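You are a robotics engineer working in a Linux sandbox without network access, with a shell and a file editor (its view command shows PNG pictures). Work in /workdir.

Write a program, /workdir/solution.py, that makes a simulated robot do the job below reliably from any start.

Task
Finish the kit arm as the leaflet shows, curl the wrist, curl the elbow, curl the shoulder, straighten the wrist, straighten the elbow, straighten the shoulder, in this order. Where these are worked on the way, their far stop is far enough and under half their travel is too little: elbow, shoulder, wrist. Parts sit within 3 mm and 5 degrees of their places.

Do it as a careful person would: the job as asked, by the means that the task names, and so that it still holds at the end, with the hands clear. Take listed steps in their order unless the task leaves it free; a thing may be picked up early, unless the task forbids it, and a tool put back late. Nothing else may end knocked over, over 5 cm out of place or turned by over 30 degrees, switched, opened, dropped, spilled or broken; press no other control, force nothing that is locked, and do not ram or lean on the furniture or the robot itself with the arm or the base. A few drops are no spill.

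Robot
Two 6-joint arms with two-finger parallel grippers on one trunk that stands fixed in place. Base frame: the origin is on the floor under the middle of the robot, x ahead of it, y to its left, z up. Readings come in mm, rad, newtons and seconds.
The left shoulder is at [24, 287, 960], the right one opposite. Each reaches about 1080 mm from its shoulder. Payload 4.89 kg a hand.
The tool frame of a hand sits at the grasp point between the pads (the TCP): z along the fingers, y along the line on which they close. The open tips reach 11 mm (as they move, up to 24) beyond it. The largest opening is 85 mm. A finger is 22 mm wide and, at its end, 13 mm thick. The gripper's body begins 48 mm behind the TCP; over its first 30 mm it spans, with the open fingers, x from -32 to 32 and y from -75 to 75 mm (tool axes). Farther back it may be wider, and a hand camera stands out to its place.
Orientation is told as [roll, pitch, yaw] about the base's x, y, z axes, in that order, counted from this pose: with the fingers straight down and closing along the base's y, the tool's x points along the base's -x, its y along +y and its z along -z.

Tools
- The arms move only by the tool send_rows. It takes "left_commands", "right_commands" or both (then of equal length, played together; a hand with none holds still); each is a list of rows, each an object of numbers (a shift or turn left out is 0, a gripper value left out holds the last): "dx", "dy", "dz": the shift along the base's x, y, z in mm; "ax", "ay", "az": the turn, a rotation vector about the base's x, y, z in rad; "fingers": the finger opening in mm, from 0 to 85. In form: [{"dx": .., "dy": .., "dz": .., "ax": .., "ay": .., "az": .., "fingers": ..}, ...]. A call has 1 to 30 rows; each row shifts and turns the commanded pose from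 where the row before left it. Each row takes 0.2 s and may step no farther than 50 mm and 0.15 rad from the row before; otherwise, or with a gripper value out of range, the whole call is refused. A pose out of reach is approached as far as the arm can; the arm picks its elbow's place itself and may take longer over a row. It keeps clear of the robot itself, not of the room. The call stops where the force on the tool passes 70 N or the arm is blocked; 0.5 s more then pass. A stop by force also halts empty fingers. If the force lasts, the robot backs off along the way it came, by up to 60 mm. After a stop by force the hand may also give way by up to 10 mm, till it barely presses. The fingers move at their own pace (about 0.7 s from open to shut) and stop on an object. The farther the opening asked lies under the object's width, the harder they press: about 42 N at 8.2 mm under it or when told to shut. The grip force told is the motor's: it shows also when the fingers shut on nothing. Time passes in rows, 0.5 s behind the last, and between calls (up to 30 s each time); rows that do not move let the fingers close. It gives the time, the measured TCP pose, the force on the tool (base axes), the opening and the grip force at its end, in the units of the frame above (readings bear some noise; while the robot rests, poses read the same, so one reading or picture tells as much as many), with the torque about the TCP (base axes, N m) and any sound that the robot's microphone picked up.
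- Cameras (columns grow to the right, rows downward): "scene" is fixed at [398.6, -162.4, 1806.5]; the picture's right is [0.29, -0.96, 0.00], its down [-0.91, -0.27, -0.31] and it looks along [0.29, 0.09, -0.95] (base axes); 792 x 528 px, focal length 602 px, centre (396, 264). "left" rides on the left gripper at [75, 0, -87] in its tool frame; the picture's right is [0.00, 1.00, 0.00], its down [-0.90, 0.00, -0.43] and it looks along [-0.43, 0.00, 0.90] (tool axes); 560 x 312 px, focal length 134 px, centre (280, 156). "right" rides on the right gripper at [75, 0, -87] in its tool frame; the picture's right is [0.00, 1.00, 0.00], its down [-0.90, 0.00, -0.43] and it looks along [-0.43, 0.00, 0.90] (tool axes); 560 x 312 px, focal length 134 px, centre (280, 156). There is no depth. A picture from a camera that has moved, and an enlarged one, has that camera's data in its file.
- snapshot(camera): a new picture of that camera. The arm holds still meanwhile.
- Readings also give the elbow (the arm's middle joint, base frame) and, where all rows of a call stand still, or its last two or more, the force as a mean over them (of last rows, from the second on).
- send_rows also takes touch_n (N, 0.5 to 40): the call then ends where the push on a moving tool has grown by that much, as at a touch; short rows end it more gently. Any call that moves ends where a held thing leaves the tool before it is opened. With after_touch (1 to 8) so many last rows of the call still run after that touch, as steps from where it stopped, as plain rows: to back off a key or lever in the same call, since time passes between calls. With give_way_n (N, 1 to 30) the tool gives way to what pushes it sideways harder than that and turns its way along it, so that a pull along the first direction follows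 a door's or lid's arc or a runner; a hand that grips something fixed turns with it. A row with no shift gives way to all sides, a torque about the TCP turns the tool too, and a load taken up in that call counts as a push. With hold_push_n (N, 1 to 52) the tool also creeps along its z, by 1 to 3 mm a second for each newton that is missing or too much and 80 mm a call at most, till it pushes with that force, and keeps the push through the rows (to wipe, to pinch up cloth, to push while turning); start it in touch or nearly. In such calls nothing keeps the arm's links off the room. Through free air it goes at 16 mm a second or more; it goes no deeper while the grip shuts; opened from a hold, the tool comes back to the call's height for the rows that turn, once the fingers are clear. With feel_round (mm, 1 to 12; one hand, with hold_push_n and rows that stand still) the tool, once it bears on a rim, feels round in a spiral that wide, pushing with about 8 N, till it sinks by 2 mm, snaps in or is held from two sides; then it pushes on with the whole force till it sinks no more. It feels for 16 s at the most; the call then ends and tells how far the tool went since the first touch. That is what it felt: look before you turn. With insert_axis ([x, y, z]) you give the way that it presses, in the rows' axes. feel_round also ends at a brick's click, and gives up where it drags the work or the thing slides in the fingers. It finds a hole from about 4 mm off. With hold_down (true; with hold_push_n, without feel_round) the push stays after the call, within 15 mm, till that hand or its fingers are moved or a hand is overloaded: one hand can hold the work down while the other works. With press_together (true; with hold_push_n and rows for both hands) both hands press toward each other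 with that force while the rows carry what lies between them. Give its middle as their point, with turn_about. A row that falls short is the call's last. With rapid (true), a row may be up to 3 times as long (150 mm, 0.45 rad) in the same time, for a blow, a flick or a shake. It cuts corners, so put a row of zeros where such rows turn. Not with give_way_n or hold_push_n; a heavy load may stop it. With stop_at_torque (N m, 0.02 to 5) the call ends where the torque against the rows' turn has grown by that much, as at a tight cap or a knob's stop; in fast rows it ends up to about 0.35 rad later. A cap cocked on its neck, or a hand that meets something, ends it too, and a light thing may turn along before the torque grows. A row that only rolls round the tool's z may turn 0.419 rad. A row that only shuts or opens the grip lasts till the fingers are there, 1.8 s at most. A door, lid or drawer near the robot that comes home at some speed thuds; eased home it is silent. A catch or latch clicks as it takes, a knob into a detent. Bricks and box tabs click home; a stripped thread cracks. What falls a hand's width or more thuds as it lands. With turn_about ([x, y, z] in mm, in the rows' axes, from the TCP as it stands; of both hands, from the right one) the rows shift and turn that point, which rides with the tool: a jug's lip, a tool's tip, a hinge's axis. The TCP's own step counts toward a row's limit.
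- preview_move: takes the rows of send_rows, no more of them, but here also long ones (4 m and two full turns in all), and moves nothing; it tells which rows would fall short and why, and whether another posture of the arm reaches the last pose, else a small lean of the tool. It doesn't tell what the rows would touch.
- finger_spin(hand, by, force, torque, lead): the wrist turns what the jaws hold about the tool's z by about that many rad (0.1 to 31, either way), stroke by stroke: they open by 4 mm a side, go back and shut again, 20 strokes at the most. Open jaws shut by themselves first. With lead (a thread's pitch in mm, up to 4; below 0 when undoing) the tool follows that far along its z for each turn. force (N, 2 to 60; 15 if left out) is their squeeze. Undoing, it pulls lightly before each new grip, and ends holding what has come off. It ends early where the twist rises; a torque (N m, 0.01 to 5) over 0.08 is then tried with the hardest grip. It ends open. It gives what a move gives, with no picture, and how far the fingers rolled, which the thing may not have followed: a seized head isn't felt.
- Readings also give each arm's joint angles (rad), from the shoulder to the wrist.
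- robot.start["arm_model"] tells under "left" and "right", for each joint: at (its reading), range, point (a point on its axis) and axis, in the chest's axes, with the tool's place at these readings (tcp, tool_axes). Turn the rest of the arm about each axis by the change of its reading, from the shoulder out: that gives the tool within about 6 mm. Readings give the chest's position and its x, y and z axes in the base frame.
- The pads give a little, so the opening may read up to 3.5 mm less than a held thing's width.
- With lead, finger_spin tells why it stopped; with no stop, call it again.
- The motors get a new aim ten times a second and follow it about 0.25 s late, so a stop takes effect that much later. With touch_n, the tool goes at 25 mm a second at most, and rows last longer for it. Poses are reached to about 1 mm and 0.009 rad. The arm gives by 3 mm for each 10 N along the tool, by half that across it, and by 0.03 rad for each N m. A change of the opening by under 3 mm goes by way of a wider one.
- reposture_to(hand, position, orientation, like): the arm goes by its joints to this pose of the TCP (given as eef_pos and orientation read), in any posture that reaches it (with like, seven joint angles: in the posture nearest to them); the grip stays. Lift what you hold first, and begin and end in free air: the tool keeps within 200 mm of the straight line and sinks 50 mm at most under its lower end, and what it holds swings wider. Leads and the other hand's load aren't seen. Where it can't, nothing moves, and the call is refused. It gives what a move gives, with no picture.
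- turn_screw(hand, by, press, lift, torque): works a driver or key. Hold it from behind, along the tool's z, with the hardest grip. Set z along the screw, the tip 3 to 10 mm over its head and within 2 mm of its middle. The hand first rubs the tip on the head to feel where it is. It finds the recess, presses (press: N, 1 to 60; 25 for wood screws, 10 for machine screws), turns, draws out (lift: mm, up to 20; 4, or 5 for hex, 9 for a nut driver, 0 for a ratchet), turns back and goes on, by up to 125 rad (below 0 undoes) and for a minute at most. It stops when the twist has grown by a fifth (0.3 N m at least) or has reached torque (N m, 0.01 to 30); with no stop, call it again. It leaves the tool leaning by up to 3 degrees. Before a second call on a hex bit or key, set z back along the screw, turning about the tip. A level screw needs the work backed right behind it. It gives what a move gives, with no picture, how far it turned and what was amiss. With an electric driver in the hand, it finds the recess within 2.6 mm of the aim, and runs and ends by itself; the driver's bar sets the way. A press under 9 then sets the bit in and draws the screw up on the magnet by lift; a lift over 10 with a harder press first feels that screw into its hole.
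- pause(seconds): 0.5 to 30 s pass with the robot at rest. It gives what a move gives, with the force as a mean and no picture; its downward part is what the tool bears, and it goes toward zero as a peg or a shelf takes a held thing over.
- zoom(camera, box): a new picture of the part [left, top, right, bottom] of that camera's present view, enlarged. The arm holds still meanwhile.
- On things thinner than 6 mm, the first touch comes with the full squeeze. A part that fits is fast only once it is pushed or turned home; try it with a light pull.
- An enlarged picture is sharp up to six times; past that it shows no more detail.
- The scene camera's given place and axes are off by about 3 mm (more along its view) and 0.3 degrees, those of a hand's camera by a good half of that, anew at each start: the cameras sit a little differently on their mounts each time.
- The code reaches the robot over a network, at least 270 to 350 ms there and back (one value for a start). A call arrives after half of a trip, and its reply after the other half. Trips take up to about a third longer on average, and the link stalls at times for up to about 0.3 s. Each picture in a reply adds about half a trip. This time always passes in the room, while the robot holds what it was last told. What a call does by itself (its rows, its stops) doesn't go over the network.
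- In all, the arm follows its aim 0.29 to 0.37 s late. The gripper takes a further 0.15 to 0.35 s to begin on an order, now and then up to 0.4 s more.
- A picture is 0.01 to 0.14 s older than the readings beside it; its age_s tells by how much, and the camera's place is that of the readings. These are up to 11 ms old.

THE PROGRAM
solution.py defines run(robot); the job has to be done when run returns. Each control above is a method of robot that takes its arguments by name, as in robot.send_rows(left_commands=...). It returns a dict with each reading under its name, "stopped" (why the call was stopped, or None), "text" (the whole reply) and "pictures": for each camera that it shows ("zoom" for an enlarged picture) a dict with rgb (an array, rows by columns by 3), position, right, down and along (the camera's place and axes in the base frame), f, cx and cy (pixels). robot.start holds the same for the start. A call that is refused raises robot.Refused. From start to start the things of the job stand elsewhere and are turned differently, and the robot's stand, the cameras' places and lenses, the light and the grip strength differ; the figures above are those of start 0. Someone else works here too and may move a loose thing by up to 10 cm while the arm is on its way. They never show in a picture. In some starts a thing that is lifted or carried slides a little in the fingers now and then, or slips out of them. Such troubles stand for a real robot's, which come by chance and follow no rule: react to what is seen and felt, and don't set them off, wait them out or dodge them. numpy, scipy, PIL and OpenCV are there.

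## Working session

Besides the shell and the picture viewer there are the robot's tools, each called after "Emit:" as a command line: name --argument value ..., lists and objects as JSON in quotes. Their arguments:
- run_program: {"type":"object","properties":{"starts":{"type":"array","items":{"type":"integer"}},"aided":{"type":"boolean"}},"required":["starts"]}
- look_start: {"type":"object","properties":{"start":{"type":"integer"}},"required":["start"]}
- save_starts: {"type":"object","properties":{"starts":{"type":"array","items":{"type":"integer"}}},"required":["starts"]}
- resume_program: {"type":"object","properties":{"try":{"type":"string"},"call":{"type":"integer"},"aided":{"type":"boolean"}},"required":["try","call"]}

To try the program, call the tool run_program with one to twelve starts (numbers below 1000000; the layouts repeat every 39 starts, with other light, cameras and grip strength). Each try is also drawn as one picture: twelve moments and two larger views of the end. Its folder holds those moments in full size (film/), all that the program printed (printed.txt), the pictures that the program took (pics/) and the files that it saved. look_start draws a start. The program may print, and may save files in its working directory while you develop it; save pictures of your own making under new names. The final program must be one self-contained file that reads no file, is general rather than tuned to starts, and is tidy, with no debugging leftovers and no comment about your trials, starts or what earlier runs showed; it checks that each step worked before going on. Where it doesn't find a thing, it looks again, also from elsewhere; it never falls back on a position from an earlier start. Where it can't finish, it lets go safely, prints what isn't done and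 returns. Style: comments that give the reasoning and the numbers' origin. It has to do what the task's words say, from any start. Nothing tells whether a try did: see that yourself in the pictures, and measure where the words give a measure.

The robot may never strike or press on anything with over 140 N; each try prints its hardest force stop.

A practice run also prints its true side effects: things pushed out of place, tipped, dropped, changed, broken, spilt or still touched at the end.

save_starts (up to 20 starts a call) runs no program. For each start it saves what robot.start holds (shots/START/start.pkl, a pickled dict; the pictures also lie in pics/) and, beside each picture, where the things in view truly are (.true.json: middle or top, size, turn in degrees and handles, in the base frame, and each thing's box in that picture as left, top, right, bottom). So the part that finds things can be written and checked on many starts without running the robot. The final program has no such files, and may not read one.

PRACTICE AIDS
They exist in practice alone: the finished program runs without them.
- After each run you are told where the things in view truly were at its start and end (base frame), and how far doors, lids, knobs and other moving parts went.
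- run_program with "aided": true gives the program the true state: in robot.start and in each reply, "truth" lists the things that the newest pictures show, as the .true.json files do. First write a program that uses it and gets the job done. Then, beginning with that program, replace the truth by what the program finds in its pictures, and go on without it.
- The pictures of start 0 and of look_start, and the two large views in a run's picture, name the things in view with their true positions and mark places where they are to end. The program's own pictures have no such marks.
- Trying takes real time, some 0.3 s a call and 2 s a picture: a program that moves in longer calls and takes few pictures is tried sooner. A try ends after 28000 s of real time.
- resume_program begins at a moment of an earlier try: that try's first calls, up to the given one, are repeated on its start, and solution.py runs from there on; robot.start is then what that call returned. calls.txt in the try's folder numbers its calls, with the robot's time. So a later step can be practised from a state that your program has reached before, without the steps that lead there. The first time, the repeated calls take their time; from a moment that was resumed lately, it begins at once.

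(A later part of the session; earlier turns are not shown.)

```bash
cd /workdir; md5sum solution.py /tmp/final_a.py; ls src dev; diff -u /tmp/src_028/g_job.py src/g_job.py
```

```text
dface74b092a2200d0ed37b334747927  solution.py
dface74b092a2200d0ed37b334747927  /tmp/final_a.py
dev:
base.py
build.sh
cf1.py
cf2.py
cf3.py
cf4.py
cs1.py
d1.py
d2.py
d3.py
d4.py
data.py
e1.py
e10.py
e2.py
e3.py
e4.py
e5.py
e6.py
e7.py
e8.py
e9.py
edit.py
g1.py
g2.py
g3.py
g4.py
g5.py
g6.py
g7.py
g8.py
g9.py
geo.py
ins0.py
ins1.py
ins2.py
ins3.py
ins4.py
ins5.py
ins6.py
ins7.py
ins8.py
ins9.py
kin.py
lg.sh
ma1.py
ma2.py
ma3.py
ma4.py
mc.py
ml1.py
ml2.py
ortho.py
ov.py
park.py
park1.py
pp.py
prof.py
s1.py
s2.py
s3.py
s4.py
sheet.py
sim.py
snap.py
sv1.py
tr.py
view.py
x1.py
y1.py
y2.py
y3.py
y4.py
y5.py
y6.py
y7.py
z1.py
z2.py
z3.py
z4.py
z5.py
z6.py
z7.py
z8.py

src:
a_frames.py
b_shapes.py
c2_scan.py
c_vision.py
d_arm.py
e_hand.py
f_plan.py
g_job.py
t1.py
t2.py
t3.py
t4.py
t5.py
t6.py
t_base.py
t_deaf.py
t_dev.py
t_drop.py
t_miss.py
--- /tmp/src_028/g_job.py	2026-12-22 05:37:11.840450201 +0000
+++ src/g_job.py	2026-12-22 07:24:56.216278987 +0000
@@ -508,16 +508,13 @@
         # The pads square and centre the part; along them it stays where the hand met it.
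         part.pose, part.parent = moved(inv(grip.pose), (inv(hand.pose) @ tool)[:3, 3] * [1, 0, 1]), hand
         part.known, part.barred, hand.load, hand.opening = True, [], part, grip.opening
-        seated = part.in_seat()
         stopped = hand.send(line(hand.aim, part.over(part.world()) @ inv(part.pose), 5), touch_n=8)
-        held_down = bool(stopped) and seated and hand.holds()          # it withstands a light pull
         if part.rank:
-            self.robot.catches = part.rank if held_down else min(self.robot.catches, part.rank - 1)
+            self.robot.catches = min(self.robot.catches, part.rank - 1)
         if stopped:
             self.let_go()
-            part.attach(part.host if held_down else self.kit)
-            part.known = held_down
-            raise Trouble(f"the {part.name} did not come up")
+            part.known = False
+            raise Trouble(f"the {part.name} did not come up: {stopped}")
 
     def measure_load(self, part):
         """Measures the held part, which may have slid down, and its host in one picture."""
@@ -535,15 +532,22 @@
         if share < .35:
             raise Trouble(f"the {part.name} does not hang in the fingers as it should")
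 
-    def press(self, part, up, depth):
-        """Lowers the hand in steps of 3 mm (6 N when it bears) till the part is fast or its force is reached."""
-        hand = self.hand
-        tare, lowest = hand.force, hand.pose[:3, 3] @ up - depth
+    def press(self, part, up, height, lowest):
+        """Lowers the hand in steps of 3 mm (6 N when it bears) till the part is fast or its force is reached.
+
+        height tells how far the hand is over where it has the part home. A part that bears the whole force
+        down there is fast, even if no snap was heard; one on a rim stands 4 mm higher or more.
+        A pull would be no test, since the catches give way at some 8 N.
+        """
+        hand, tare = self.hand, self.hand.force
         for _ in range(16):
-            hand.send(line(hand.aim, moved(hand.aim, -min(3, hand.pose[:3, 3] @ up - lowest) * up), 1.5))
+            hand.send(line(hand.aim, moved(hand.aim, -min(3, height() - lowest) * up), 1.5))
             push = (hand.force - tare) @ up
-            if self.is_fast(part) or push > part.push or hand.pose[:3, 3] @ up < lowest + .5:
+            if self.is_fast(part) or push > part.push or height() < lowest + .5:
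                 break
+        on_fingers = hand.load and part.spare < 1    # they may meet the host before the part is home
+        if push > part.push and abs(height()) < 2.5 and not on_fingers:
+            self.robot.catches = max(self.robot.catches, part.rank)
         if push > 6:
             hand.send([moved(hand.aim, (push - 3) / 2 * up)])          # the arm gives 1 mm for 2 N
 
@@ -552,8 +556,8 @@
         def height():
             return (inv(seat) @ part.world())[2, 3]
 
-        hand, up, lowest = self.hand, seat[:3, 2], -8 if part.rank else -part.spare
-        self.press(part, up, height() - lowest)
+        hand, up = self.hand, seat[:3, 2]
+        self.press(part, up, height, -8 if part.rank else -part.spare)
         if self.on_arm(part.host):                   # from up there it would fall far, so only the catch counts
             return self.is_fast(part)
         if not self.is_fast(part) and height() > 4.5:
@@ -601,10 +605,10 @@
         if not self.check_seat(part, hand.camera):   # it lies beside its seat, and has to be picked up
             part.pose, part.parent, part.known = before
             return
-        above = moved(part.world() @ grip.pose, 6 * up)
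+        above, home = moved(part.world() @ grip.pose, 6 * up), part.host.world() @ part.seats[0] @ grip.pose
         hand.go(above, stride=7, fingers=grip.width)
         hand.settle(above)
-        self.press(part, up, 14)
+        self.press(part, up, lambda: (hand.pose - home)[:3, 3] @ up, -8)
         hand.follow(line(hand.aim, above, 6) + line(above, start, 15))
         hand.set_fingers(grip.opening)
         if not self.check_seat(part, hand.camera):
@@ -738,11 +742,13 @@
             raise Trouble(f"the {link.name} stands at {link.angle / DEG:.0f} degrees")
 
     def straighten(self):
-        """Measures the kit's arm, and puts back any joint that has been pushed out of line."""
+        """Measures the kit's arm, and puts back the joints that keep the claw off its place, the worst first."""
         self.measure_arm()
-        for link in reversed(self.links):
-            if link.angle > 1.6 * DEG:               # three times the error of measuring
-                self.bend(link, 0.)
+        for _ in self.links:
+            # The claw's middle lies so many mm over the pivots. Of the 3 mm allowed, 0.4 are left for errors.
+            leans = np.multiply([link.angle for link in self.links], (216, 131, 61))
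+            if leans.sum() > 2.6:
+                self.bend(self.links[leans.argmax()], 0.)
 
     def work(self):
         self.find_kit()
```

```bash
cd /workdir; cat src/g_job.py
```

```text
# ---------------------------------------------------------------- the job

MAT = (-205, 100), (-275, 250)              # where the parts are laid out, in the kit frame
TABLE = (-215, 140), (-290, 400)            # and where one may roll
LEVEL = 3, 3, .3, 0, 0, 6                   # spreads for fitting a part that lies flat
ASKEW = 3, 3, 3, 8, 8, 6                    # and for one that may lean on something


class Link(Thing):
    """A link of the kit arm. widths: front to back and side to side, where it is gripped."""

    def __init__(self, name, shape, parent, height, travel, grip_height, widths):
        super().__init__(shape, shift(z=height), parent)
        self.name, self.travel, self.grip_height, self.widths = name, travel * DEG, grip_height, widths
        self.tolerance = min(self.travel / 20, 2 * DEG)      # angles are measured to about 0.5 degrees

    @property
    def angle(self):
        return math.atan2(self.pose[2, 1], self.pose[1, 1])

    @angle.setter
    def angle(self, angle):
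        self.pose = shift(*self.pose[:3, 3]) @ turn(x=angle)


class Part(Thing):
    """A loose part and its seat on a host.

    rank: how many catches hold once it and the parts before it are home; 0 if it just lies in its seat.
    entry: mm above the seat at which it is clear of the host. push: the most it is pressed with (N).
    spare: how far (mm) the fingers have to be free to go on past the seat. Below 0 they may stop short,
    for the sake of a deeper grip; the part then sinks the rest and is pressed home from above.
    top: the height at which the finger tips then bear on it, and their gap.
    bias: by how much (mm, along the tool's x) a hand's camera misjudges the way from it to its seat.
    """

    def __init__(self, name, shape, colour, host, seat, rank, grip_height, entry, push, spare, top, bias=0., two_way=True):
        super().__init__(shape, np.eye(4))
        self.name, self.colour, self.host, self.rank, self.grip_height = name, colour, host, rank, grip_height
        self.entry, self.push, self.spare, self.top, self.bias = entry, push, spare, top, bias
        self.alike = [np.eye(4), turn(z=math.pi)] if two_way else [np.eye(4)]     # turns that change nothing
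        self.seats = [seat @ same for same in self.alike]
        self.known = self.missed = False
        self.jams = 0                               # how often it has not gone in
        self.barred = []                            # poses of the tool at which it could not be gripped

    def rests(self, step):
        """Ways it may lie, step degrees apart: from upright over its side or its end to upside down."""
        angles = np.arange(step, 180, step) * DEG
        turns = [np.eye(4), turn(x=math.pi)] + [turn(x=angle) for angle in angles] + [turn(y=angle) for angle in angles]
        return [lying(self.shape, pose) for pose in turns]

    def over(self, place):
        """The pose straight above that place from which, or to which, it travels."""
        height = carry(inv(self.host.root().pose) @ place, self.shape.box)[:, 2].min()
        return moved(place, [0, 0, max(CRUISE - height, self.entry + TRAVEL_ROOM)])

    def in_seat(self, distance=2.4, angle=4):
        """The task allows 3 mm and 5 degrees; the rest is left for the error of measuring."""
        return self.known and any(near(self.world(), self.host.world() @ seat, distance, angle * DEG) for seat in self.seats)


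def lying(shape, pose):
    """The turned shape with its middle over the origin and its lowest corner at z = 0."""
    corners = carry(pose, shape.box)
    return moved(pose, -np.r_[corners[:, :2].mean(0), corners[:, 2].min()])


def around(points, reach):
    """The area ((x from, to), (y from, to)) that reaches so far beyond a point or points."""
    points = np.atleast_2d(points)[:, :2]
    return np.c_[points.min(0) - reach, points.max(0) + reach]


def on_table(area):
    return area.clip(*np.transpose(TABLE)[:, :, None])


class Job:
    def __init__(self, controls):
        self.robot = robot = Robot(controls)
        self.scene = Camera(robot, "scene")
        self.table = self.backdrop = None           # the table's corners, and that camera's first picture of it
        self.hands = [Hand(robot, "left"), Hand(robot, "right")]
        self.hand = self.hands[0]                   # the one at work; the other is parked
        self.kit = kit = Thing(PLATE, np.eye(4))
        # Heights of the pivots and travels from stop to stop, as measured on the kit.
        shoulder = Link("shoulder", UPPER_ARM, kit, 85, 30, 40, (26.3, 45))
        elbow = Link("elbow", FOREARM, shoulder, 85, 80, 33, (19, 33))
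        wrist = Link("wrist", CUP, elbow, 70, 50, 17, (29.8, 22.3))
        self.links = [shoulder, elbow, wrist]
        across = turn(z=-90 * DEG)                  # this puts the board's yellow strip at the yellow mark
        # The catches of the boards take 10 to 14 N, those on the arm up to 9.
        battery = Part("battery", BATTERY, (40, 150, 80), kit, shift(40, 105, 6.5) @ across, rank=0,
                       grip_height=16, entry=13, push=9, spare=-3, top=(19, 0), bias=.5)
        board = Part("servo board", BOARD, (40, 40, 40), kit, shift(-35, 105, 12.1) @ across, rank=1,
                     grip_height=9.3, entry=10, push=24, spare=1, top=(18.7, 0), two_way=False)
        receiver = Part("receiver", RECEIVER, (180, 50, 45), board, shift(6, 0, 12.6), rank=2,
                        grip_height=9.3, entry=10, push=24, spare=-2.5, top=(15.1, 0))
        servo = Part("claw servo", SERVO, (110, 60, 170), wrist, shift(z=17.5) @ across, rank=3,
                     grip_height=21, entry=14, push=14, spare=2, top=(26, 10), bias=.5)
        claw = Part("claw", CLAW, (200, 200, 200), servo, shift(z=17.5), rank=4,
                    grip_height=17, entry=18, push=14, spare=2, top=(52, 12), bias=1.)
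        self.parts = [battery, board, receiver, servo, claw]           # in the leaflet's order
        self.room = [Thing(shape, np.eye(4), kit) for shape in (FURNITURE, NEIGHBOURS, LEAFLET)]
        self.moves = ([(f"curl the {link.name}", link, link.travel) for link in (wrist, elbow, shoulder)]
                      + [(f"straighten the {link.name}", link, 0.) for link in (wrist, elbow, shoulder)])
        self.moves_made = 0

    def is_fast(self, part):
        return 0 < part.rank <= self.robot.catches

    def is_home(self, part):
        return part.in_seat() and (self.is_fast(part) or not part.rank)

    def on_arm(self, thing):
        return thing.rides_on(self.links[0])

    def seen(self, *but):
        """The things whose places are known, without what the hand holds."""
        things = [self.kit, *self.links, *(part for part in self.parts if part.known)]
        return [thing for thing in things if thing not in but and thing is not self.hand.load]

    def obstacles(self, *but):
        for part in self.parts:
            part.doubt = 0. if part.in_seat() else 3.
        # A part that is missing may yet sit on top of the kit's arm, in the way of the hands.
        ghosts = [Thing(part.shape, part.seats[0], part.host) for part in self.parts
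                  if not part.known and self.on_arm(part.host) and part.host not in but]
        return self.seen(*but) + ghosts + self.room

    def choices(self):
        """Both hands with a cost, so that they do not take turns for nothing."""
        return [(.8 * (hand is not self.hand and self.hand.kit_pose is not None), hand) for hand in self.hands]

    # ------------------------------------------------------------ getting about

    def park_both(self):
        """The hands start high above everything, so they go straight apart."""
        for hand in self.hands:
            hand.follow(sweep(hand, hand.aim, hand.park, 45))

    def way(self, stops, gaps):
        """The poses, row by row, of a clear way through the stops; or None."""
        hand, poses = self.hand, []
        load = carry(hand.load.pose, hand.load.shape.box) if hand.load else None
        if stops[1:-1] and clearance(hand, stops[1:-1], hand.gap, self.obstacles(), load).min() < TRAVEL_ROOM:
            return None
        for start, goal in zip(stops, stops[1:]):
            corners = route(hand, start, goal, gaps, self.obstacles(), load)
            if not corners:
                return None
            for a, b in zip(corners, corners[1:]):
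                if not near(a, b, .01, 1e-4):
                    poses += sweep(hand, a, b, 32 if hand.load else 42) + [b]      # a still row keeps the corner
        return poses or stops[-1:]

    def travel(self, goal, fingers=None):
        hand = self.hand
        gaps = {hand.gap, fingers or hand.gap}
        ways = [self.way([hand.aim, goal], gaps)]
        low, high = sorted((hand.aim, goal), key=lambda pose: pose[2, 3])
        if hand.load and high[2, 3] - low[2, 3] > 100:       # a load is better turned where it can't fall far
            ways.append(self.way([hand.aim, moved(high, low[:3, 3] - high[:3, 3]), goal], gaps))
        if not any(ways):
            ways = [self.way([hand.aim, hand.park, goal], gaps)]
        if not any(ways):
            raise Trouble(f"there is no clear way for the {hand.name} hand")
        hand.follow(min(filter(None, ways), key=lambda way: sum(pose[2, 3] - DESK_HEIGHT for pose in way)), fingers=fingers)

    def use(self, hand):
        if hand is not self.hand:
            self.travel(self.hand.park, 85)
            self.hand = hand
        if hand.kit_pose is None:
            self.survey()
        self.kit.pose = hand.kit_pose                # a single picture may shift it by 3 mm along its line of sight

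    def stand_before(self, point, distance, heading=0., lean=0., same_hand=False, away=0.):
        """Brings a camera to where it sees the point (kit frame), and returns that camera."""
        heading += math.atan2(self.kit.pose[1, 0], self.kit.pose[0, 0])
        options = []
        for extra, hand in [(0, self.hand)] if same_hand else self.choices():
            if found := vantage(hand, carry(self.kit.pose, point), distance, heading, lean, self.obstacles(), away):
                options.append((found[0] + 2.5 * extra, hand, found[1]))
        if not options:
            raise Trouble("no camera can be brought there")
        _, hand, pose = min(options, key=lambda option: option[0])
        if not same_hand:
            self.use(hand)
        self.travel(pose, 85)
        return hand.camera

    # ------------------------------------------------------------ finding things

    def find_kit(self):
        """Looks for the kit with the scene camera, and failing that with those of the hands."""
        corners = [(x, y, DESK_HEIGHT) for x, y in itertools.product(*REACHABLE)]
        views = [hand.camera.look(corners) for hand in self.hands]
        self.park_both()
        for view in [self.scene.look(corners, 60)] + views:
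            found = scan([view], shift(z=DESK_HEIGHT), REACHABLE, PLATE, [np.eye(4)], (200, 160, 100), cell=3.)[:4]
            if fit_best([pose for _, pose in found], self.seen(), [view], (10, 10, 10, 0, 0, 4), 9) > .5:
                return
        raise Trouble("the kit is not to be seen")

    def survey(self):
        """Measures the kit and the mount of the working hand's camera together, from three sides.

        The fingers are in the pictures too, and have the last word on where the camera sits.
        """
        hand, kit, views = self.hand, self.kit, []
        fingers = Thing(finger_ends(85), np.eye(4), hand, screened=False)
        for distance, heading in (300, 0), (190, 70 * DEG), (190, -70 * DEG):
            camera = self.stand_before([-10, 85, 10], distance, heading, same_hand=True)
            views += camera.look(carry(kit.pose, block(0, 75, 160, 170, 6, 18))), camera.look(fingers.corners(), 4)
            if len(views) == 2:
                # The camera may sit 4 mm off, where one edge of a finger passes for the next.
                offsets = itertools.product((-4, 0, 4), (-4, -2, 0, 2, 4), (-3, 0, 3))
                fit_best([shift(*offset) for offset in offsets], [fingers], views[1:], (3, 3, 3, 0, 0, 0))
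                camera.pose, fingers.pose = inv(fingers.pose) @ camera.pose, np.eye(4)
                offsets = itertools.product(range(-12, 13, 3), repeat=2)     # so far the scene camera may err
                choose(kit, [kit.pose @ shift(x, y) for x, y in offsets], views[:1], [kit], self.seen())
            elif len(views) == 4:                    # the second side tells how far along the first one's sight
                sight = views[0].eye()[:3, 3] - carry(kit.pose, [0, 75, 10])
                poses = [moved(kit.pose, up * sight / sight[2]) for up in range(-14, 15, 2)]
                choose(kit, poses, views[2:3], [kit], self.seen())
            free = {kit: (5, 5, 5, 0, 0, 1), camera: (2, 2, 4, .2, .2, .1), fingers: (.7, .7, .2, 0, 0, 0)}
            share = fit([kit, fingers], views, free, self.seen(), reach=3.5)
            camera.pose, fingers.pose = inv(fingers.pose) @ camera.pose, np.eye(4)
        if share < .45:
            raise Trouble("the kit does not look as it should")
        hand.kit_pose = kit.pose

    def cover(self, camera, area):
        """Enlarged pictures of the area (kit frame) and of what sticks out of it, some 200 mm square each."""
        cuts = [np.linspace(low - 35, high + 35, math.ceil((high - low + 70) / 210) + 1) for low, high in area]
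        return [camera.look(carry(self.kit.pose, [(x, y, 10) for x in xs for y in ys]), 5)
                for xs in zip(cuts[0], cuts[0][1:]) for ys in zip(cuts[1], cuts[1][1:])]

    def search(self, part, views, area, rests, spreads=LEVEL, floor=0., keep=8):
        """The likely places of the part as (merit, pose in the kit frame), best first.

        The merit adds the scan's score to the fit's support: over 1 for the part, mostly under 0.85 for others.
        """
        frame, others, found = self.kit.pose @ shift(z=floor), self.seen(part), []
        for score, pose in scan(views, frame, area, part.shape, rests, part.colour, others)[:keep]:
            view = min(views, key=lambda view: view.off_centre(carry(pose, part.shape.middle)))
            share, match = fit_loose(part.shape, pose, [view], spreads, others)
            found.append((score + share, inv(self.kit.pose) @ match.world()))
        return sorted(found, key=lambda match: -match[0])

    def take_stock(self):
        """Finds all parts, so that none is knocked over while another is fetched."""
        self.table = carry(self.kit.pose, [(x, y, 0) for x, y in itertools.product(*TABLE)])
        self.backdrop, views = self.scene.look(self.table, 40), self.cover(self.scene, MAT)
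        for part in self.parts:
            merit, pose = self.search(part, views, MAT, [np.eye(4)])[0]
            if merit > 1.:
                part.pose, part.parent, part.known = pose, self.kit, True
        for part in self.parts:
            if not part.known:
< truncated lines 265-479 >
... slack, 76 * DEG):
                    return (loose, *plan, None)
        part.known = False                           # perhaps it was measured wrongly
        raise Trouble(f"there is no way to grip the {part.name}")

    def approach(self, wanted):
        """Brings the open hand before the grip of the next move, and returns the plan for that move."""
        for _ in range(5):
            part, grip, goal, seat = self.plan(wanted)
            planned = part.world()
            self.use(grip.hand)
            if near(planned, part.world(), 2, 4 * DEG):      # a hand's first survey may move the kit
                self.travel(planned @ grip.pose @ BACK, grip.opening)
                if not self.confirm(part):
                    raise Trouble(f"the {part.name} is no longer where it was")
                if near(planned, part.world(), 2.5, 5 * DEG):
                    return part, grip, goal, seat
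        raise Trouble(f"the {wanted.name} looks different each time")

    def pick_up(self, part, grip):
        hand, tool = self.hand, part.world() @ grip.pose
        part.known = False                           # till it is safely in the hand
        part.barred.append(tool)                     # likewise
        hand.follow(line(hand.aim, tool @ shift(z=-40), 10) + line(tool @ shift(z=-40), tool @ shift(z=-3), 5), touch_n=6)
        hand.settle(tool)
        hand.set_fingers(0)
        if abs(hand.gap - grip.width) > 3:           # the pads give a little
            hand.set_fingers(grip.opening)
            raise Trouble(f"the fingers did not close on the {part.name}")
        # The pads square and centre the part; along them it stays where the hand met it.
        part.pose, part.parent = moved(inv(grip.pose), (inv(hand.pose) @ tool)[:3, 3] * [1, 0, 1]), hand
        part.known, part.barred, hand.load, hand.opening = True, [], part, grip.opening
        stopped = hand.send(line(hand.aim, part.over(part.world()) @ inv(part.pose), 5), touch_n=8)
        if part.rank:
            self.robot.catches = min(self.robot.catches, part.rank - 1)
        if stopped:
            self.let_go()
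            part.known = False
            raise Trouble(f"the {part.name} did not come up: {stopped}")

    def measure_load(self, part):
        """Measures the held part, which may have slid down, and its host in one picture."""
        hand = self.hand
        if hand.gap < 4:
            raise Trouble(f"the {part.name} is no longer in the fingers")
        views = [hand.camera.look(np.vstack([part.corners(), (part.host.world() @ part.seats[0])[:3, 3]]), 20)]
        pads = Thing(None, shift(z=tip_reach(hand.gap) - 5), hand)
        part.attach(pads)
        slides = np.arange(-2, 14, 2)
        choose(pads, [moved(pads.pose, -down * hand.pose[2, :3]) for down in slides], views, [part], self.seen(),
               .005 * abs(slides))
        share = fit([part, *self.seen()], views, {pads: (.7, .3, 2, .5, .7, .5), **self.freedom(part.host)})
        part.attach(hand)
        if share < .35:
            raise Trouble(f"the {part.name} does not hang in the fingers as it should")

    def press(self, part, up, height, lowest):
        """Lowers the hand in steps of 3 mm (6 N when it bears) till the part is fast or its force is reached.

        height tells how far the hand is over where it has the part home. A part that bears the whole force
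        down there is fast, even if no snap was heard; one on a rim stands 4 mm higher or more.
        A pull would be no test, since the catches give way at some 8 N.
        """
        hand, tare = self.hand, self.hand.force
        for _ in range(16):
            hand.send(line(hand.aim, moved(hand.aim, -min(3, height() - lowest) * up), 1.5))
            push = (hand.force - tare) @ up
            if self.is_fast(part) or push > part.push or height() < lowest + .5:
                break
        on_fingers = hand.load and part.spare < 1    # they may meet the host before the part is home
        if push > part.push and abs(height()) < 2.5 and not on_fingers:
            self.robot.catches = max(self.robot.catches, part.rank)
        if push > 6:
            hand.send([moved(hand.aim, (push - 3) / 2 * up)])          # the arm gives 1 mm for 2 N

    def lower_in(self, part, seat):
        """Lowers the held part into its seat, and tells whether it is so far in that it can be let go."""
        def height():
            return (inv(seat) @ part.world())[2, 3]

        hand, up = self.hand, seat[:3, 2]
        self.press(part, up, height, -8 if part.rank else -part.spare)
        if self.on_arm(part.host):                   # from up there it would fall far, so only the catch counts
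            return self.is_fast(part)
        if not self.is_fast(part) and height() > 4.5:
            # It stands on a rim. The kit's joints would give way to this search; the plate does not.
            hand.send([hand.aim] * 3, hold_push_n=10, feel_round=2, insert_axis=[*map(float, -up)])
            hand.aim = hand.pose
        return self.is_fast(part) or height() < 4.5

    def insert(self, part, seat):
        """A part that is in is never pulled back: if it jams, it takes its host along."""
        def above(height):
            return part.host.world() @ seat @ shift(z=height) @ inv(part.pose)

        hand = self.hand
        self.travel(part.over(part.host.world() @ seat @ shift(z=-part.spare)) @ inv(part.pose))
        # A miss on the kit's arm bends its wrist, so that has to be measured anew before another try.
        for _ in range(1 if self.on_arm(part.host) else 4):
            if not near(hand.aim, above(part.entry + TRAVEL_ROOM), 3, DEG):
                hand.go(above(part.entry + TRAVEL_ROOM), stride=6)
            self.measure_load(part)
            # The hand may stray by 2 mm on the way down, so the same aim is worth a second try. What the
            # camera tells least well lies along the tool's x, so further tries go aside that way.
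            aside = (0, 0, 1.5, -1.5)[part.jams % 4] - part.bias
            goal = moved(above(part.entry), aside * hand.pose[:3, 0] * [1, 1, 0])
            hand.go(goal, stride=5)
            hand.settle(goal)
            if self.lower_in(part, part.host.world() @ seat):
                self.let_go()
                if not self.check_seat(part, hand.camera):
                    raise Trouble(f"the {part.name} does not sit in its place")
                return
            part.jams += 1
        hand.go(above(part.entry + TRAVEL_ROOM), stride=6)
        raise Trouble(f"the {part.name} does not go in")

    def push_home(self, part):
        """Presses on a part that sits loose in its seat. Free of the grip, it finds its own way in."""
        part = [other for other in self.parts if other.known and other.rides_on(part)][-1]      # or on what it carries
        grip = plan_push(self.choices(), part, self.obstacles(part))
        if not grip:
            return
        self.use(hand := grip.hand)
        self.travel(part.world() @ grip.pose @ BACK, grip.opening)
        before, start, up = (part.pose, part.parent, True), hand.aim, part.host.world()[:3, 2]
        if not self.check_seat(part, hand.camera):   # it lies beside its seat, and has to be picked up
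            part.pose, part.parent, part.known = before
            return
        above, home = moved(part.world() @ grip.pose, 6 * up), part.host.world() @ part.seats[0] @ grip.pose
        hand.go(above, stride=7, fingers=grip.width)
        hand.settle(above)
        self.press(part, up, lambda: (hand.pose - home)[:3, 3] @ up, -8)
        hand.follow(line(hand.aim, above, 6) + line(above, start, 15))
        hand.set_fingers(grip.opening)
        if not self.check_seat(part, hand.camera):
            raise Trouble(f"the {part.name} does not sit in its place")

    def set_down(self, part, goal):
        """The table is felt for from 16 mm up, since the part may have slid down in the fingers."""
        hand, tool = self.hand, goal @ inv(part.pose)
        self.travel(part.over(goal) @ inv(part.pose))
        hand.go(moved(tool, [0, 0, 16]), stride=10)
        hand.send(line(hand.aim, moved(tool, [0, 0, -4]), 1.5), touch_n=2.5)
        self.let_go()
        part.pose = inv(self.kit.pose) @ goal
        part.pose[2, 3] = 0
        part.known = goal[2, 2] > .99                # otherwise it may have tipped over

    def let_go(self):
        hand = self.hand
        hand.load.attach(self.kit)
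        hand.load = None
        hand.set_fingers(hand.opening)
        hand.go(hand.aim @ BACK, stride=15)

    def free_hand(self):
        """After trouble: sets down what the hand still holds, and gets it clear."""
        hand, part = self.hand, self.hand.load
        if part and hand.holds():
            for _, goal in sorted(self.free_places(part, [np.eye(4)]), key=lambda place: place[0]):
                tool = goal @ inv(part.pose)
                if clearance(hand, [tool, tool @ BACK], hand.opening, self.obstacles()).min() > -1:
                    try:
                        return self.set_down(part, goal)
                    except Trouble as trouble:
                        print(trouble)
                        break
        if hand.load:
            if hand.holds():                         # it is put on whatever lies under it
                hand.send(line(hand.aim, moved(hand.aim, [0, 0, self.kit.pose[2, 3] - hand.aim[2, 3]]), 4), touch_n=3)
                hand.set_fingers(hand.opening)
            part.attach(self.kit)
            part.known, hand.load = False, None
        if clearance(hand, hand.aim, hand.gap, self.obstacles())[0] < 2 * TRAVEL_ROOM:
            hand.send(line(hand.aim, hand.aim @ BACK, 15), touch_n=15)

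    # ------------------------------------------------------------ the steps

    def advance(self, part):
        """Takes a part one step nearer to its place."""
        if not part.known:
            return self.locate(part)
        if part.in_seat(7, 12):
            self.push_home(part)
        if not self.is_home(part):
            part, grip, goal, seat = self.approach(part)
            self.pick_up(part, grip)
            self.set_down(part, goal) if seat is None else self.insert(part, seat)

    def check_parts(self):
        """Looks at all seats once more, and tells whether all parts are home."""
        battery, board, receiver, servo, claw = self.parts
        camera = self.stand_before([0, 105, 15], 230)
        for part in battery, board, receiver:
            self.check_seat(part, camera)
        self.straighten()
        if not self.check_seat(claw, self.hand.camera):      # the claw hides most of the servo
            self.check_seat(servo, self.hand.camera)
        for part in reversed(self.parts):
            if not part.known:                       # one picture may mislead
                self.locate(part)
        return all(map(self.is_home, self.parts))

    def assemble(self):
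        """Fits the parts in the leaflet's order, and goes back to any that has come loose."""
        troubles, upset = Counter(), False
        for _ in range(80):
            part = next(itertools.filterfalse(self.is_home, self.parts), None)
            try:
                if not part:
                    if self.check_parts():
                        return
                elif upset and self.on_arm(part.host):       # the kit's arm may have been pushed
                    upset = False
                    self.straighten()
                else:
                    upset = False
                    self.advance(part)
            except Trouble as trouble:
                print(trouble)
                self.free_hand()
                upset = True
                troubles[str(trouble)] += 1
                if troubles[str(trouble)] > 4:
                    break
        raise Trouble("the kit could not be finished")

    def swing(self, link, goal):
        """Grips the link and leads it round its pivot, as far toward the goal as one grip allows."""
        plan = plan_bend(self.choices(), link, goal, self.obstacles())
        if not plan:
            raise Trouble(f"there is no way to grip the {link.name}")
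        (hand, grip, width, opening), angle = plan
        self.use(hand)
        pivot = link.world()
        self.travel(pivot @ grip @ BACK, opening)
        hand.go(pivot @ grip, stride=6, touch_n=5)
        hand.settle(pivot @ grip)
        hand.set_fingers(width - 5)                  # about 25 N
        try:
            if abs(hand.gap - width) > 4:
                raise Trouble(f"the fingers did not close on the {link.name}")
            held, by = inv(pivot) @ hand.aim, angle - link.angle
            by += math.copysign(OVERSHOOT, by) * (angle == goal)
            steps = np.linspace(0, by, math.ceil(abs(by) / (3.5 * DEG)) + 1)[1:]
            hand.send([pivot @ turn(x=step) @ held for step in steps], touch_n=18)
            link.angle = angle
        finally:
            hand.set_fingers(opening)
        hand.go(link.world() @ grip @ BACK, stride=12)

    def bend(self, link, goal):
        for _ in range(6):
            try:
                self.swing(link, goal)
            except Trouble as trouble:
                print(trouble)
                self.free_hand()
            self.measure_arm()
            if abs(link.angle - goal) < link.tolerance:
                return
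        if abs(link.angle - goal) > .15 * link.travel:
            raise Trouble(f"the {link.name} stands at {link.angle / DEG:.0f} degrees")

    def straighten(self):
        """Measures the kit's arm, and puts back the joints that keep the claw off its place, the worst first."""
        self.measure_arm()
        for _ in self.links:
            # The claw's middle lies so many mm over the pivots. Of the 3 mm allowed, 0.4 are left for errors.
            leans = np.multiply([link.angle for link in self.links], (216, 131, 61))
            if leans.sum() > 2.6:
                self.bend(self.links[leans.argmax()], 0.)

    def work(self):
        self.find_kit()
        self.take_stock()
        for _ in range(2):                           # once more if a part has come off on the way
            self.moves_made = 0
            self.assemble()
            for _, link, goal in self.moves:
                self.bend(link, goal)
                self.moves_made += 1
            if self.check_parts():
                return

    def left_to_do(self):
        return ([f"fit the {part.name}" for part in self.parts if not self.is_home(part)]
                + [name for name, _, _ in self.moves[self.moves_made:]])


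def run(robot):
    job = Job(robot)
    for step in job.work, job.free_hand, lambda: job.travel(job.hand.park, 85):
        try:
            step()
        except Exception as trouble:                 # whatever it was, the hand still has to let go and draw back
            print(f"stopped: {trouble}")
    print("not done: " + ", ".join(job.left_to_do()) if job.left_to_do() else "done")
```

```bash
cd /workdir; cat src/t_dev.py; echo ------; cat src/t_deaf.py; echo -----; cat dev/build.sh; echo ----; cat dev/lg.sh; echo ----; cat src/d_arm.py | sed -n 1,400p | grep -n "class Robot" 
```

```text
# ======== development wrapper (not part of the final program)
import pickle, time, sys, traceback, io
LOG=[None]; TRUTH={}; CLOCK=[0,0]; NOV=[0]; JOB=[None]; LAST={}
NAMES={'battery':'green battery pack','servo board':'black servo board','receiver':'red receiver stick','claw servo':'purple claw servo','claw':'white claw'}
def log(*a):
    if LOG[0] is None: LOG[0]=open('log.txt','w')
    print(f'[{CLOCK[1]} {CLOCK[0]:.0f}s]',*a,file=LOG[0],flush=True)
def fmt(T): return ' '.join(f'{v:.1f}' for v in T[:3,3])+' | '+' '.join(f'{v:.1f}' for v in Rotation.from_matrix(T[:3,:3]).as_rotvec(degrees=True))
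def versus(p):
    t=TRUTH.get(NAMES.get(getattr(p,'name','')))
    if not t: return ''
    W=p.world(); m=carry(W,p.shape.middle); y=math.degrees(math.atan2(W[1,0],W[0,0]))
    return f"err {np.round(m-t['centre'],1)} yaw {((y-t['yaw']+90)%180-90):.1f} tilt {math.degrees(math.acos(np.clip(W[2,2],-1,1))):.0f}/{t.get('tilt')}"
def overlay(view,things,tag):
    im=(255*(view.rgb/255.)**.7).astype(np.uint8); k=840/im.shape[1]; im=cv2.resize(im,None,fx=k,fy=k,interpolation=cv2.INTER_CUBIC)
    for t in things:
        e=Edges(t,view,list(things),.4)
        if not e.count: continue
        for q,o,w in zip(view.project(e.points)[0],e.offsets,e.trust):
            x,y=(q*k).astype(int); im[y:y+2,x:x+2]=(0,255,0) if abs(o)<max(1,.3*e.scale) and w>.2 else (255,0,0) if w>.2 else (0,0,255)
    cv2.putText(im,f'{NOV[0]} {tag}',(5,20),0,.6,(255,255,0),2)
    cv2.imwrite(f'ov_{NOV[0]:03d}.jpg',im[...,::-1]); NOV[0]+=1
class Spy:
    def __init__(s,r): s.r=r; s.start=r.start; s.Refused=r.Refused
    def __getattr__(s,n):
        def call(**k):
            r=getattr(s.r,n)(**k); CLOCK[1]+=1; CLOCK[0]=r.get('t',CLOCK[0])
            for t in r.get('truth',[]): TRUTH[t['name']]=t
            if n=='send_rows':
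                h='left' if 'left_commands' in k else 'right'; rows=k[h+'_commands']
                extra=[l for l in r['text'].split('\n') if not l.startswith(('t:','left_','right_','chest','left joints','right joints','truth'))]
                log('    .',h[0],len(rows),{a:b for a,b in k.items() if 'commands' not in a} or '',rows[0].get('fingers',''),r[h+'_eef_pos'],'F',r[h+'_wrist_force'],'T',r[h+'_ft_torque'],'gap',r[h+'_finger_gap'],r[h+'_grip_force'],r['stopped'] or '',' '.join(extra)[:200])
            return r
        return call
SHAPES={k:v for k,v in list(globals().items()) if isinstance(v,Shape)}
class Pk(pickle.Pickler):
    def persistent_id(s,o):
        if isinstance(o,Shape):
            for k,v in SHAPES.items():
                if v is o: return k
        if isinstance(o,type) and globals().get(o.__name__) is o and o.__module__==Thing.__module__: return o.__name__
        if isinstance(o,(Spy,Robot)): return 'robot'
        if isinstance(o,list) and len(o)>500: return 'list'
        if isinstance(o,dict) and 'cx' in o: return 'lens'
        if isinstance(o,np.ndarray) and o.dtype==np.float32 and o.ndim==3: return 'smooth'
def snap(tag,*objs):
    try:
        with open(f'snap_{CLOCK[1]:03d}_{tag}.pkl','wb') as f: Pk(f).dump(objs)
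    except Exception as e: log('snap failed',repr(e)[:100])
_look=Camera.look
def look(s,*a):
    v=_look(s,*a); LAST['views']=LAST.get('views',[])+[v]; return v
Camera.look=look
_fit=fit
def fit(things,views,free,others=(),reach=2.):
    r=_fit(things,views,free,others,reach); LAST['share']=r; LAST['things']=things; return r
_ev=evidence
def evidence(*a):
    LAST['ev']=_ev(*a); return LAST['ev']
_col=coloured
def coloured(*a):
    r=_col(*a); LAST['col']=r[0]; return r
_search=Job.search
def search(s,part,views,area,rests,*a,**k):
    t=time.time(); r=_search(s,part,views,area,rests,*a,**k)
    if k.get('keep')!=2: log('  search',part.name,f'{time.time()-t:.1f}s',[(round(float(m),2),*carry(s.kit.pose@p,part.shape.middle).round().astype(int).tolist(),round(float(p[2,2]),1)) for m,p in r[:4]],'true',TRUTH.get(NAMES[part.name],{}).get('centre'))
    return r
Job.search=search
def wrap(name,after,draw=False):
    f=getattr(Job,name)
    def g(s,*a,**k):
        LAST['views']=[]; t=time.process_time(); mine=LAST['views']; r=err=None; n0=NOV[0]; before=[(x,x.pose,x.parent) for x in [s.kit,s.hand.camera,*s.links,*s.parts]]
        try:
            r=f(s,*a,**k); return r
        except Exception as e:
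            err=e; raise
        finally:
            try:
                if draw and LAST['views']:
                    things=s.seen()+[p for p in [s.hand.load,*a] if isinstance(p,Part) and p not in s.seen()]
                    things=list(dict.fromkeys(things+[t for t in LAST.get('things',[]) if not t.screened]))
                    for v in LAST['views'][-6:]: overlay(v,things,name+' '+' '.join(getattr(x,'name','') for x in a if hasattr(x,'name')))
                    snap(name,LAST['views'],things,s.kit,s.hand,before,s.parts,s.links,a,dict(TRUTH),getattr(s,'backdrop',None) if name in('locate','changed_areas') else None)
                    LAST['views']=[]
                log(name,*[x.name for x in a if hasattr(x,'name')],'->',f'FAIL {err!r}' if err else '',after(s,r,*a) if not(err and not draw) else '',f'share {LAST.get("share",0):.2f} ov{n0}-{NOV[0]-1}' if draw else '',f'cpu {time.process_time()-t:.0f}')
            except Exception: log(traceback.format_exc())
    setattr(Job,name,g)
def kit_text(s,*a):
    t=TRUTH.get('shoulder'); return f"kit {fmt(s.kit.pose)} true {t and t['pivot']} cam {np.round(s.hand.camera.pose[:3,3],1)}"
def plan_text(s,r,part):
    part,r=r[0],r[1:]; g=r[0]; tl=[round(math.degrees(math.acos(np.clip(-(T@g.pose)[2,2],-1,1)))) for T in (part.world(),r[1])]
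    hold=(inv(g.pose)@shift(z=part.grip_height))[:3,3]
    return f"{part.name} {g.hand.name} w{g.width:.0f}/{g.opening:.0f} t{tl} h{tip_reach(g.width)-hold[2]:.1f}/{hold[0]:.0f}{' REGRIP' if r[2] is None else ''}"
def angles(s,*a): return 'angles '+' '.join(f"{l.angle/DEG:.1f}/{TRUTH.get(l.name,{}).get('now')}" for l in s.links)
wrap('find_kit',kit_text,True); wrap('survey',kit_text,True)
wrap('take_stock',lambda s,r:'; '.join(f'{p.name} {p.known} {versus(p)}' for p in s.parts),True)
wrap('changed_areas',lambda s,r:str([carry(s.kit.pose,[*np.mean(a,1),0])[:2].round().tolist() for _,a in r]),True)
def ins_text(s,r,p,*a):
    q=copy.copy(p); q.pose,q.parent=r[1],s.kit
    return f'w {r[0]/norm(p.shape.size):.1f} {versus(q)}'
wrap('inspect',ins_text,True); wrap('locate',lambda s,r,p:versus(p),True)
wrap('confirm',lambda s,r,p:f'{r} {versus(p)}',True); wrap('plan',plan_text)
wrap('push_home',lambda s,r,p:f'catches {s.robot.catches}'); wrap('check_parts',lambda s,r:str(r))
wrap('pick_up',lambda s,r,p,g:LAST.update(held=p.pose) or f'gap {s.hand.gap}')
wrap('measure_load',lambda s,r,*a:f"moved {fmt(inv(LAST['held'])@s.hand.load.pose)} {versus(s.hand.load)} {angles(s)} kit {fmt(s.kit.pose)}",True)
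wrap('lower_in',lambda s,r,p,seat:f'{r} at {fmt(inv(seat)@p.world())} catches {s.robot.catches}')
wrap('withstands_pull',lambda s,r,p:f'{r} catches {s.robot.catches}')
wrap('check_seat',lambda s,r,p,c:f'{r} at {fmt(inv(min(p.seats,key=lambda q:norm(q-p.pose)))@p.pose)} {versus(p)} ev {LAST.get("ev",0):.2f}',True)
wrap('measure_arm',angles,True); wrap('swing',angles); wrap('free_hand',lambda *a:''); wrap('set_down',lambda *a:'')
_pb=plan_bend
def plan_bend(hands,link,goal,things):
    r=_pb(hands,link,goal,things)
    if r: log(f"  bend plan {link.name} {r[0].hand.name} w{r[0].width:.0f} to {r[1]/DEG:.0f} z={np.round(r[0].pose[:3,2],2)}")
    return r
_print=print
def print(*a,**k):
    if 'file' not in k: log('PRINT',*a)
    _print(*a,**k)
import random
DROPS=[0.]; RND=random.Random()
_send=Hand.send
def send(s,poses,fingers=None,**o):
    names=[f.name for f in traceback.extract_stack()]
    if s.load and fingers is None and 'travel' in names and 'free_hand' not in names and len(poses)>3 and getattr(s.load,'drops',0)<1 and RND.random()<DROPS[0]:
        s.load.drops=getattr(s.load,'drops',0)+1
        k=RND.randrange(1,min(len(poses),26)); log('TEST DROP',s.load.name,k,len(poses),poses[k][:3,3].round())
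        st=[s.aim,*poses[:k+3]]
        rows=[dict(zip(("dx","dy","dz","ax","ay","az"),map(float,np.concatenate(step_between(a,b))))) for a,b in zip(st,st[1:])]
        rows[k]['fingers']=float(min(85,s.gap+8))
        s.read(s.robot.call('send_rows',**{s.name+'_commands':rows})); s.aim=st[-1]
        _send(s,[s.aim]*3,0); return 'test drop'
    return _send(s,poses,fingers,**o)
Hand.send=send
_run=run
def run(robot):
    for t in robot.start.get('truth',[]): TRUTH[t['name']]=t
    t=time.time(); RND.seed(repr(robot.start['left_wrist_force'])+repr(robot.start['left_eef_pos'])+str(globals().get('SEED')))
    try: _run(Spy(robot))
    except Exception: log(traceback.format_exc()); raise
    finally: log(f'real {time.time()-t:.0f} cpu {time.process_time():.0f}')
------

_call = Robot.call
def _deaf(self, control, **k):
    before = self.catches
    r = _call(self, control, **k)
    done = self.__dict__.setdefault('deaf', set())
    if self.catches == before + 1 and self.catches not in done:
        done.add(self.catches); log('DEAF to snap', self.catches); self.catches = before
    return r
Robot.call = _deaf
-----
#!/bin/bash
cd /workdir/src; cat a_frames.py b_shapes.py c_vision.py c2_scan.py d_arm.py e_hand.py f_plan.py g_job.py "$@" > ../solution.py
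----
#!/bin/bash
# lg.sh RUNGLOB [all]
for d in /workdir/runs/$1*; do echo "== $d"; if [ -n "$2" ]; then cut -c1-260 $d/log.txt; else grep -v '^\[[0-9 s]*\]     \.' $d/log.txt | cut -c1-300; fi; done
----
```

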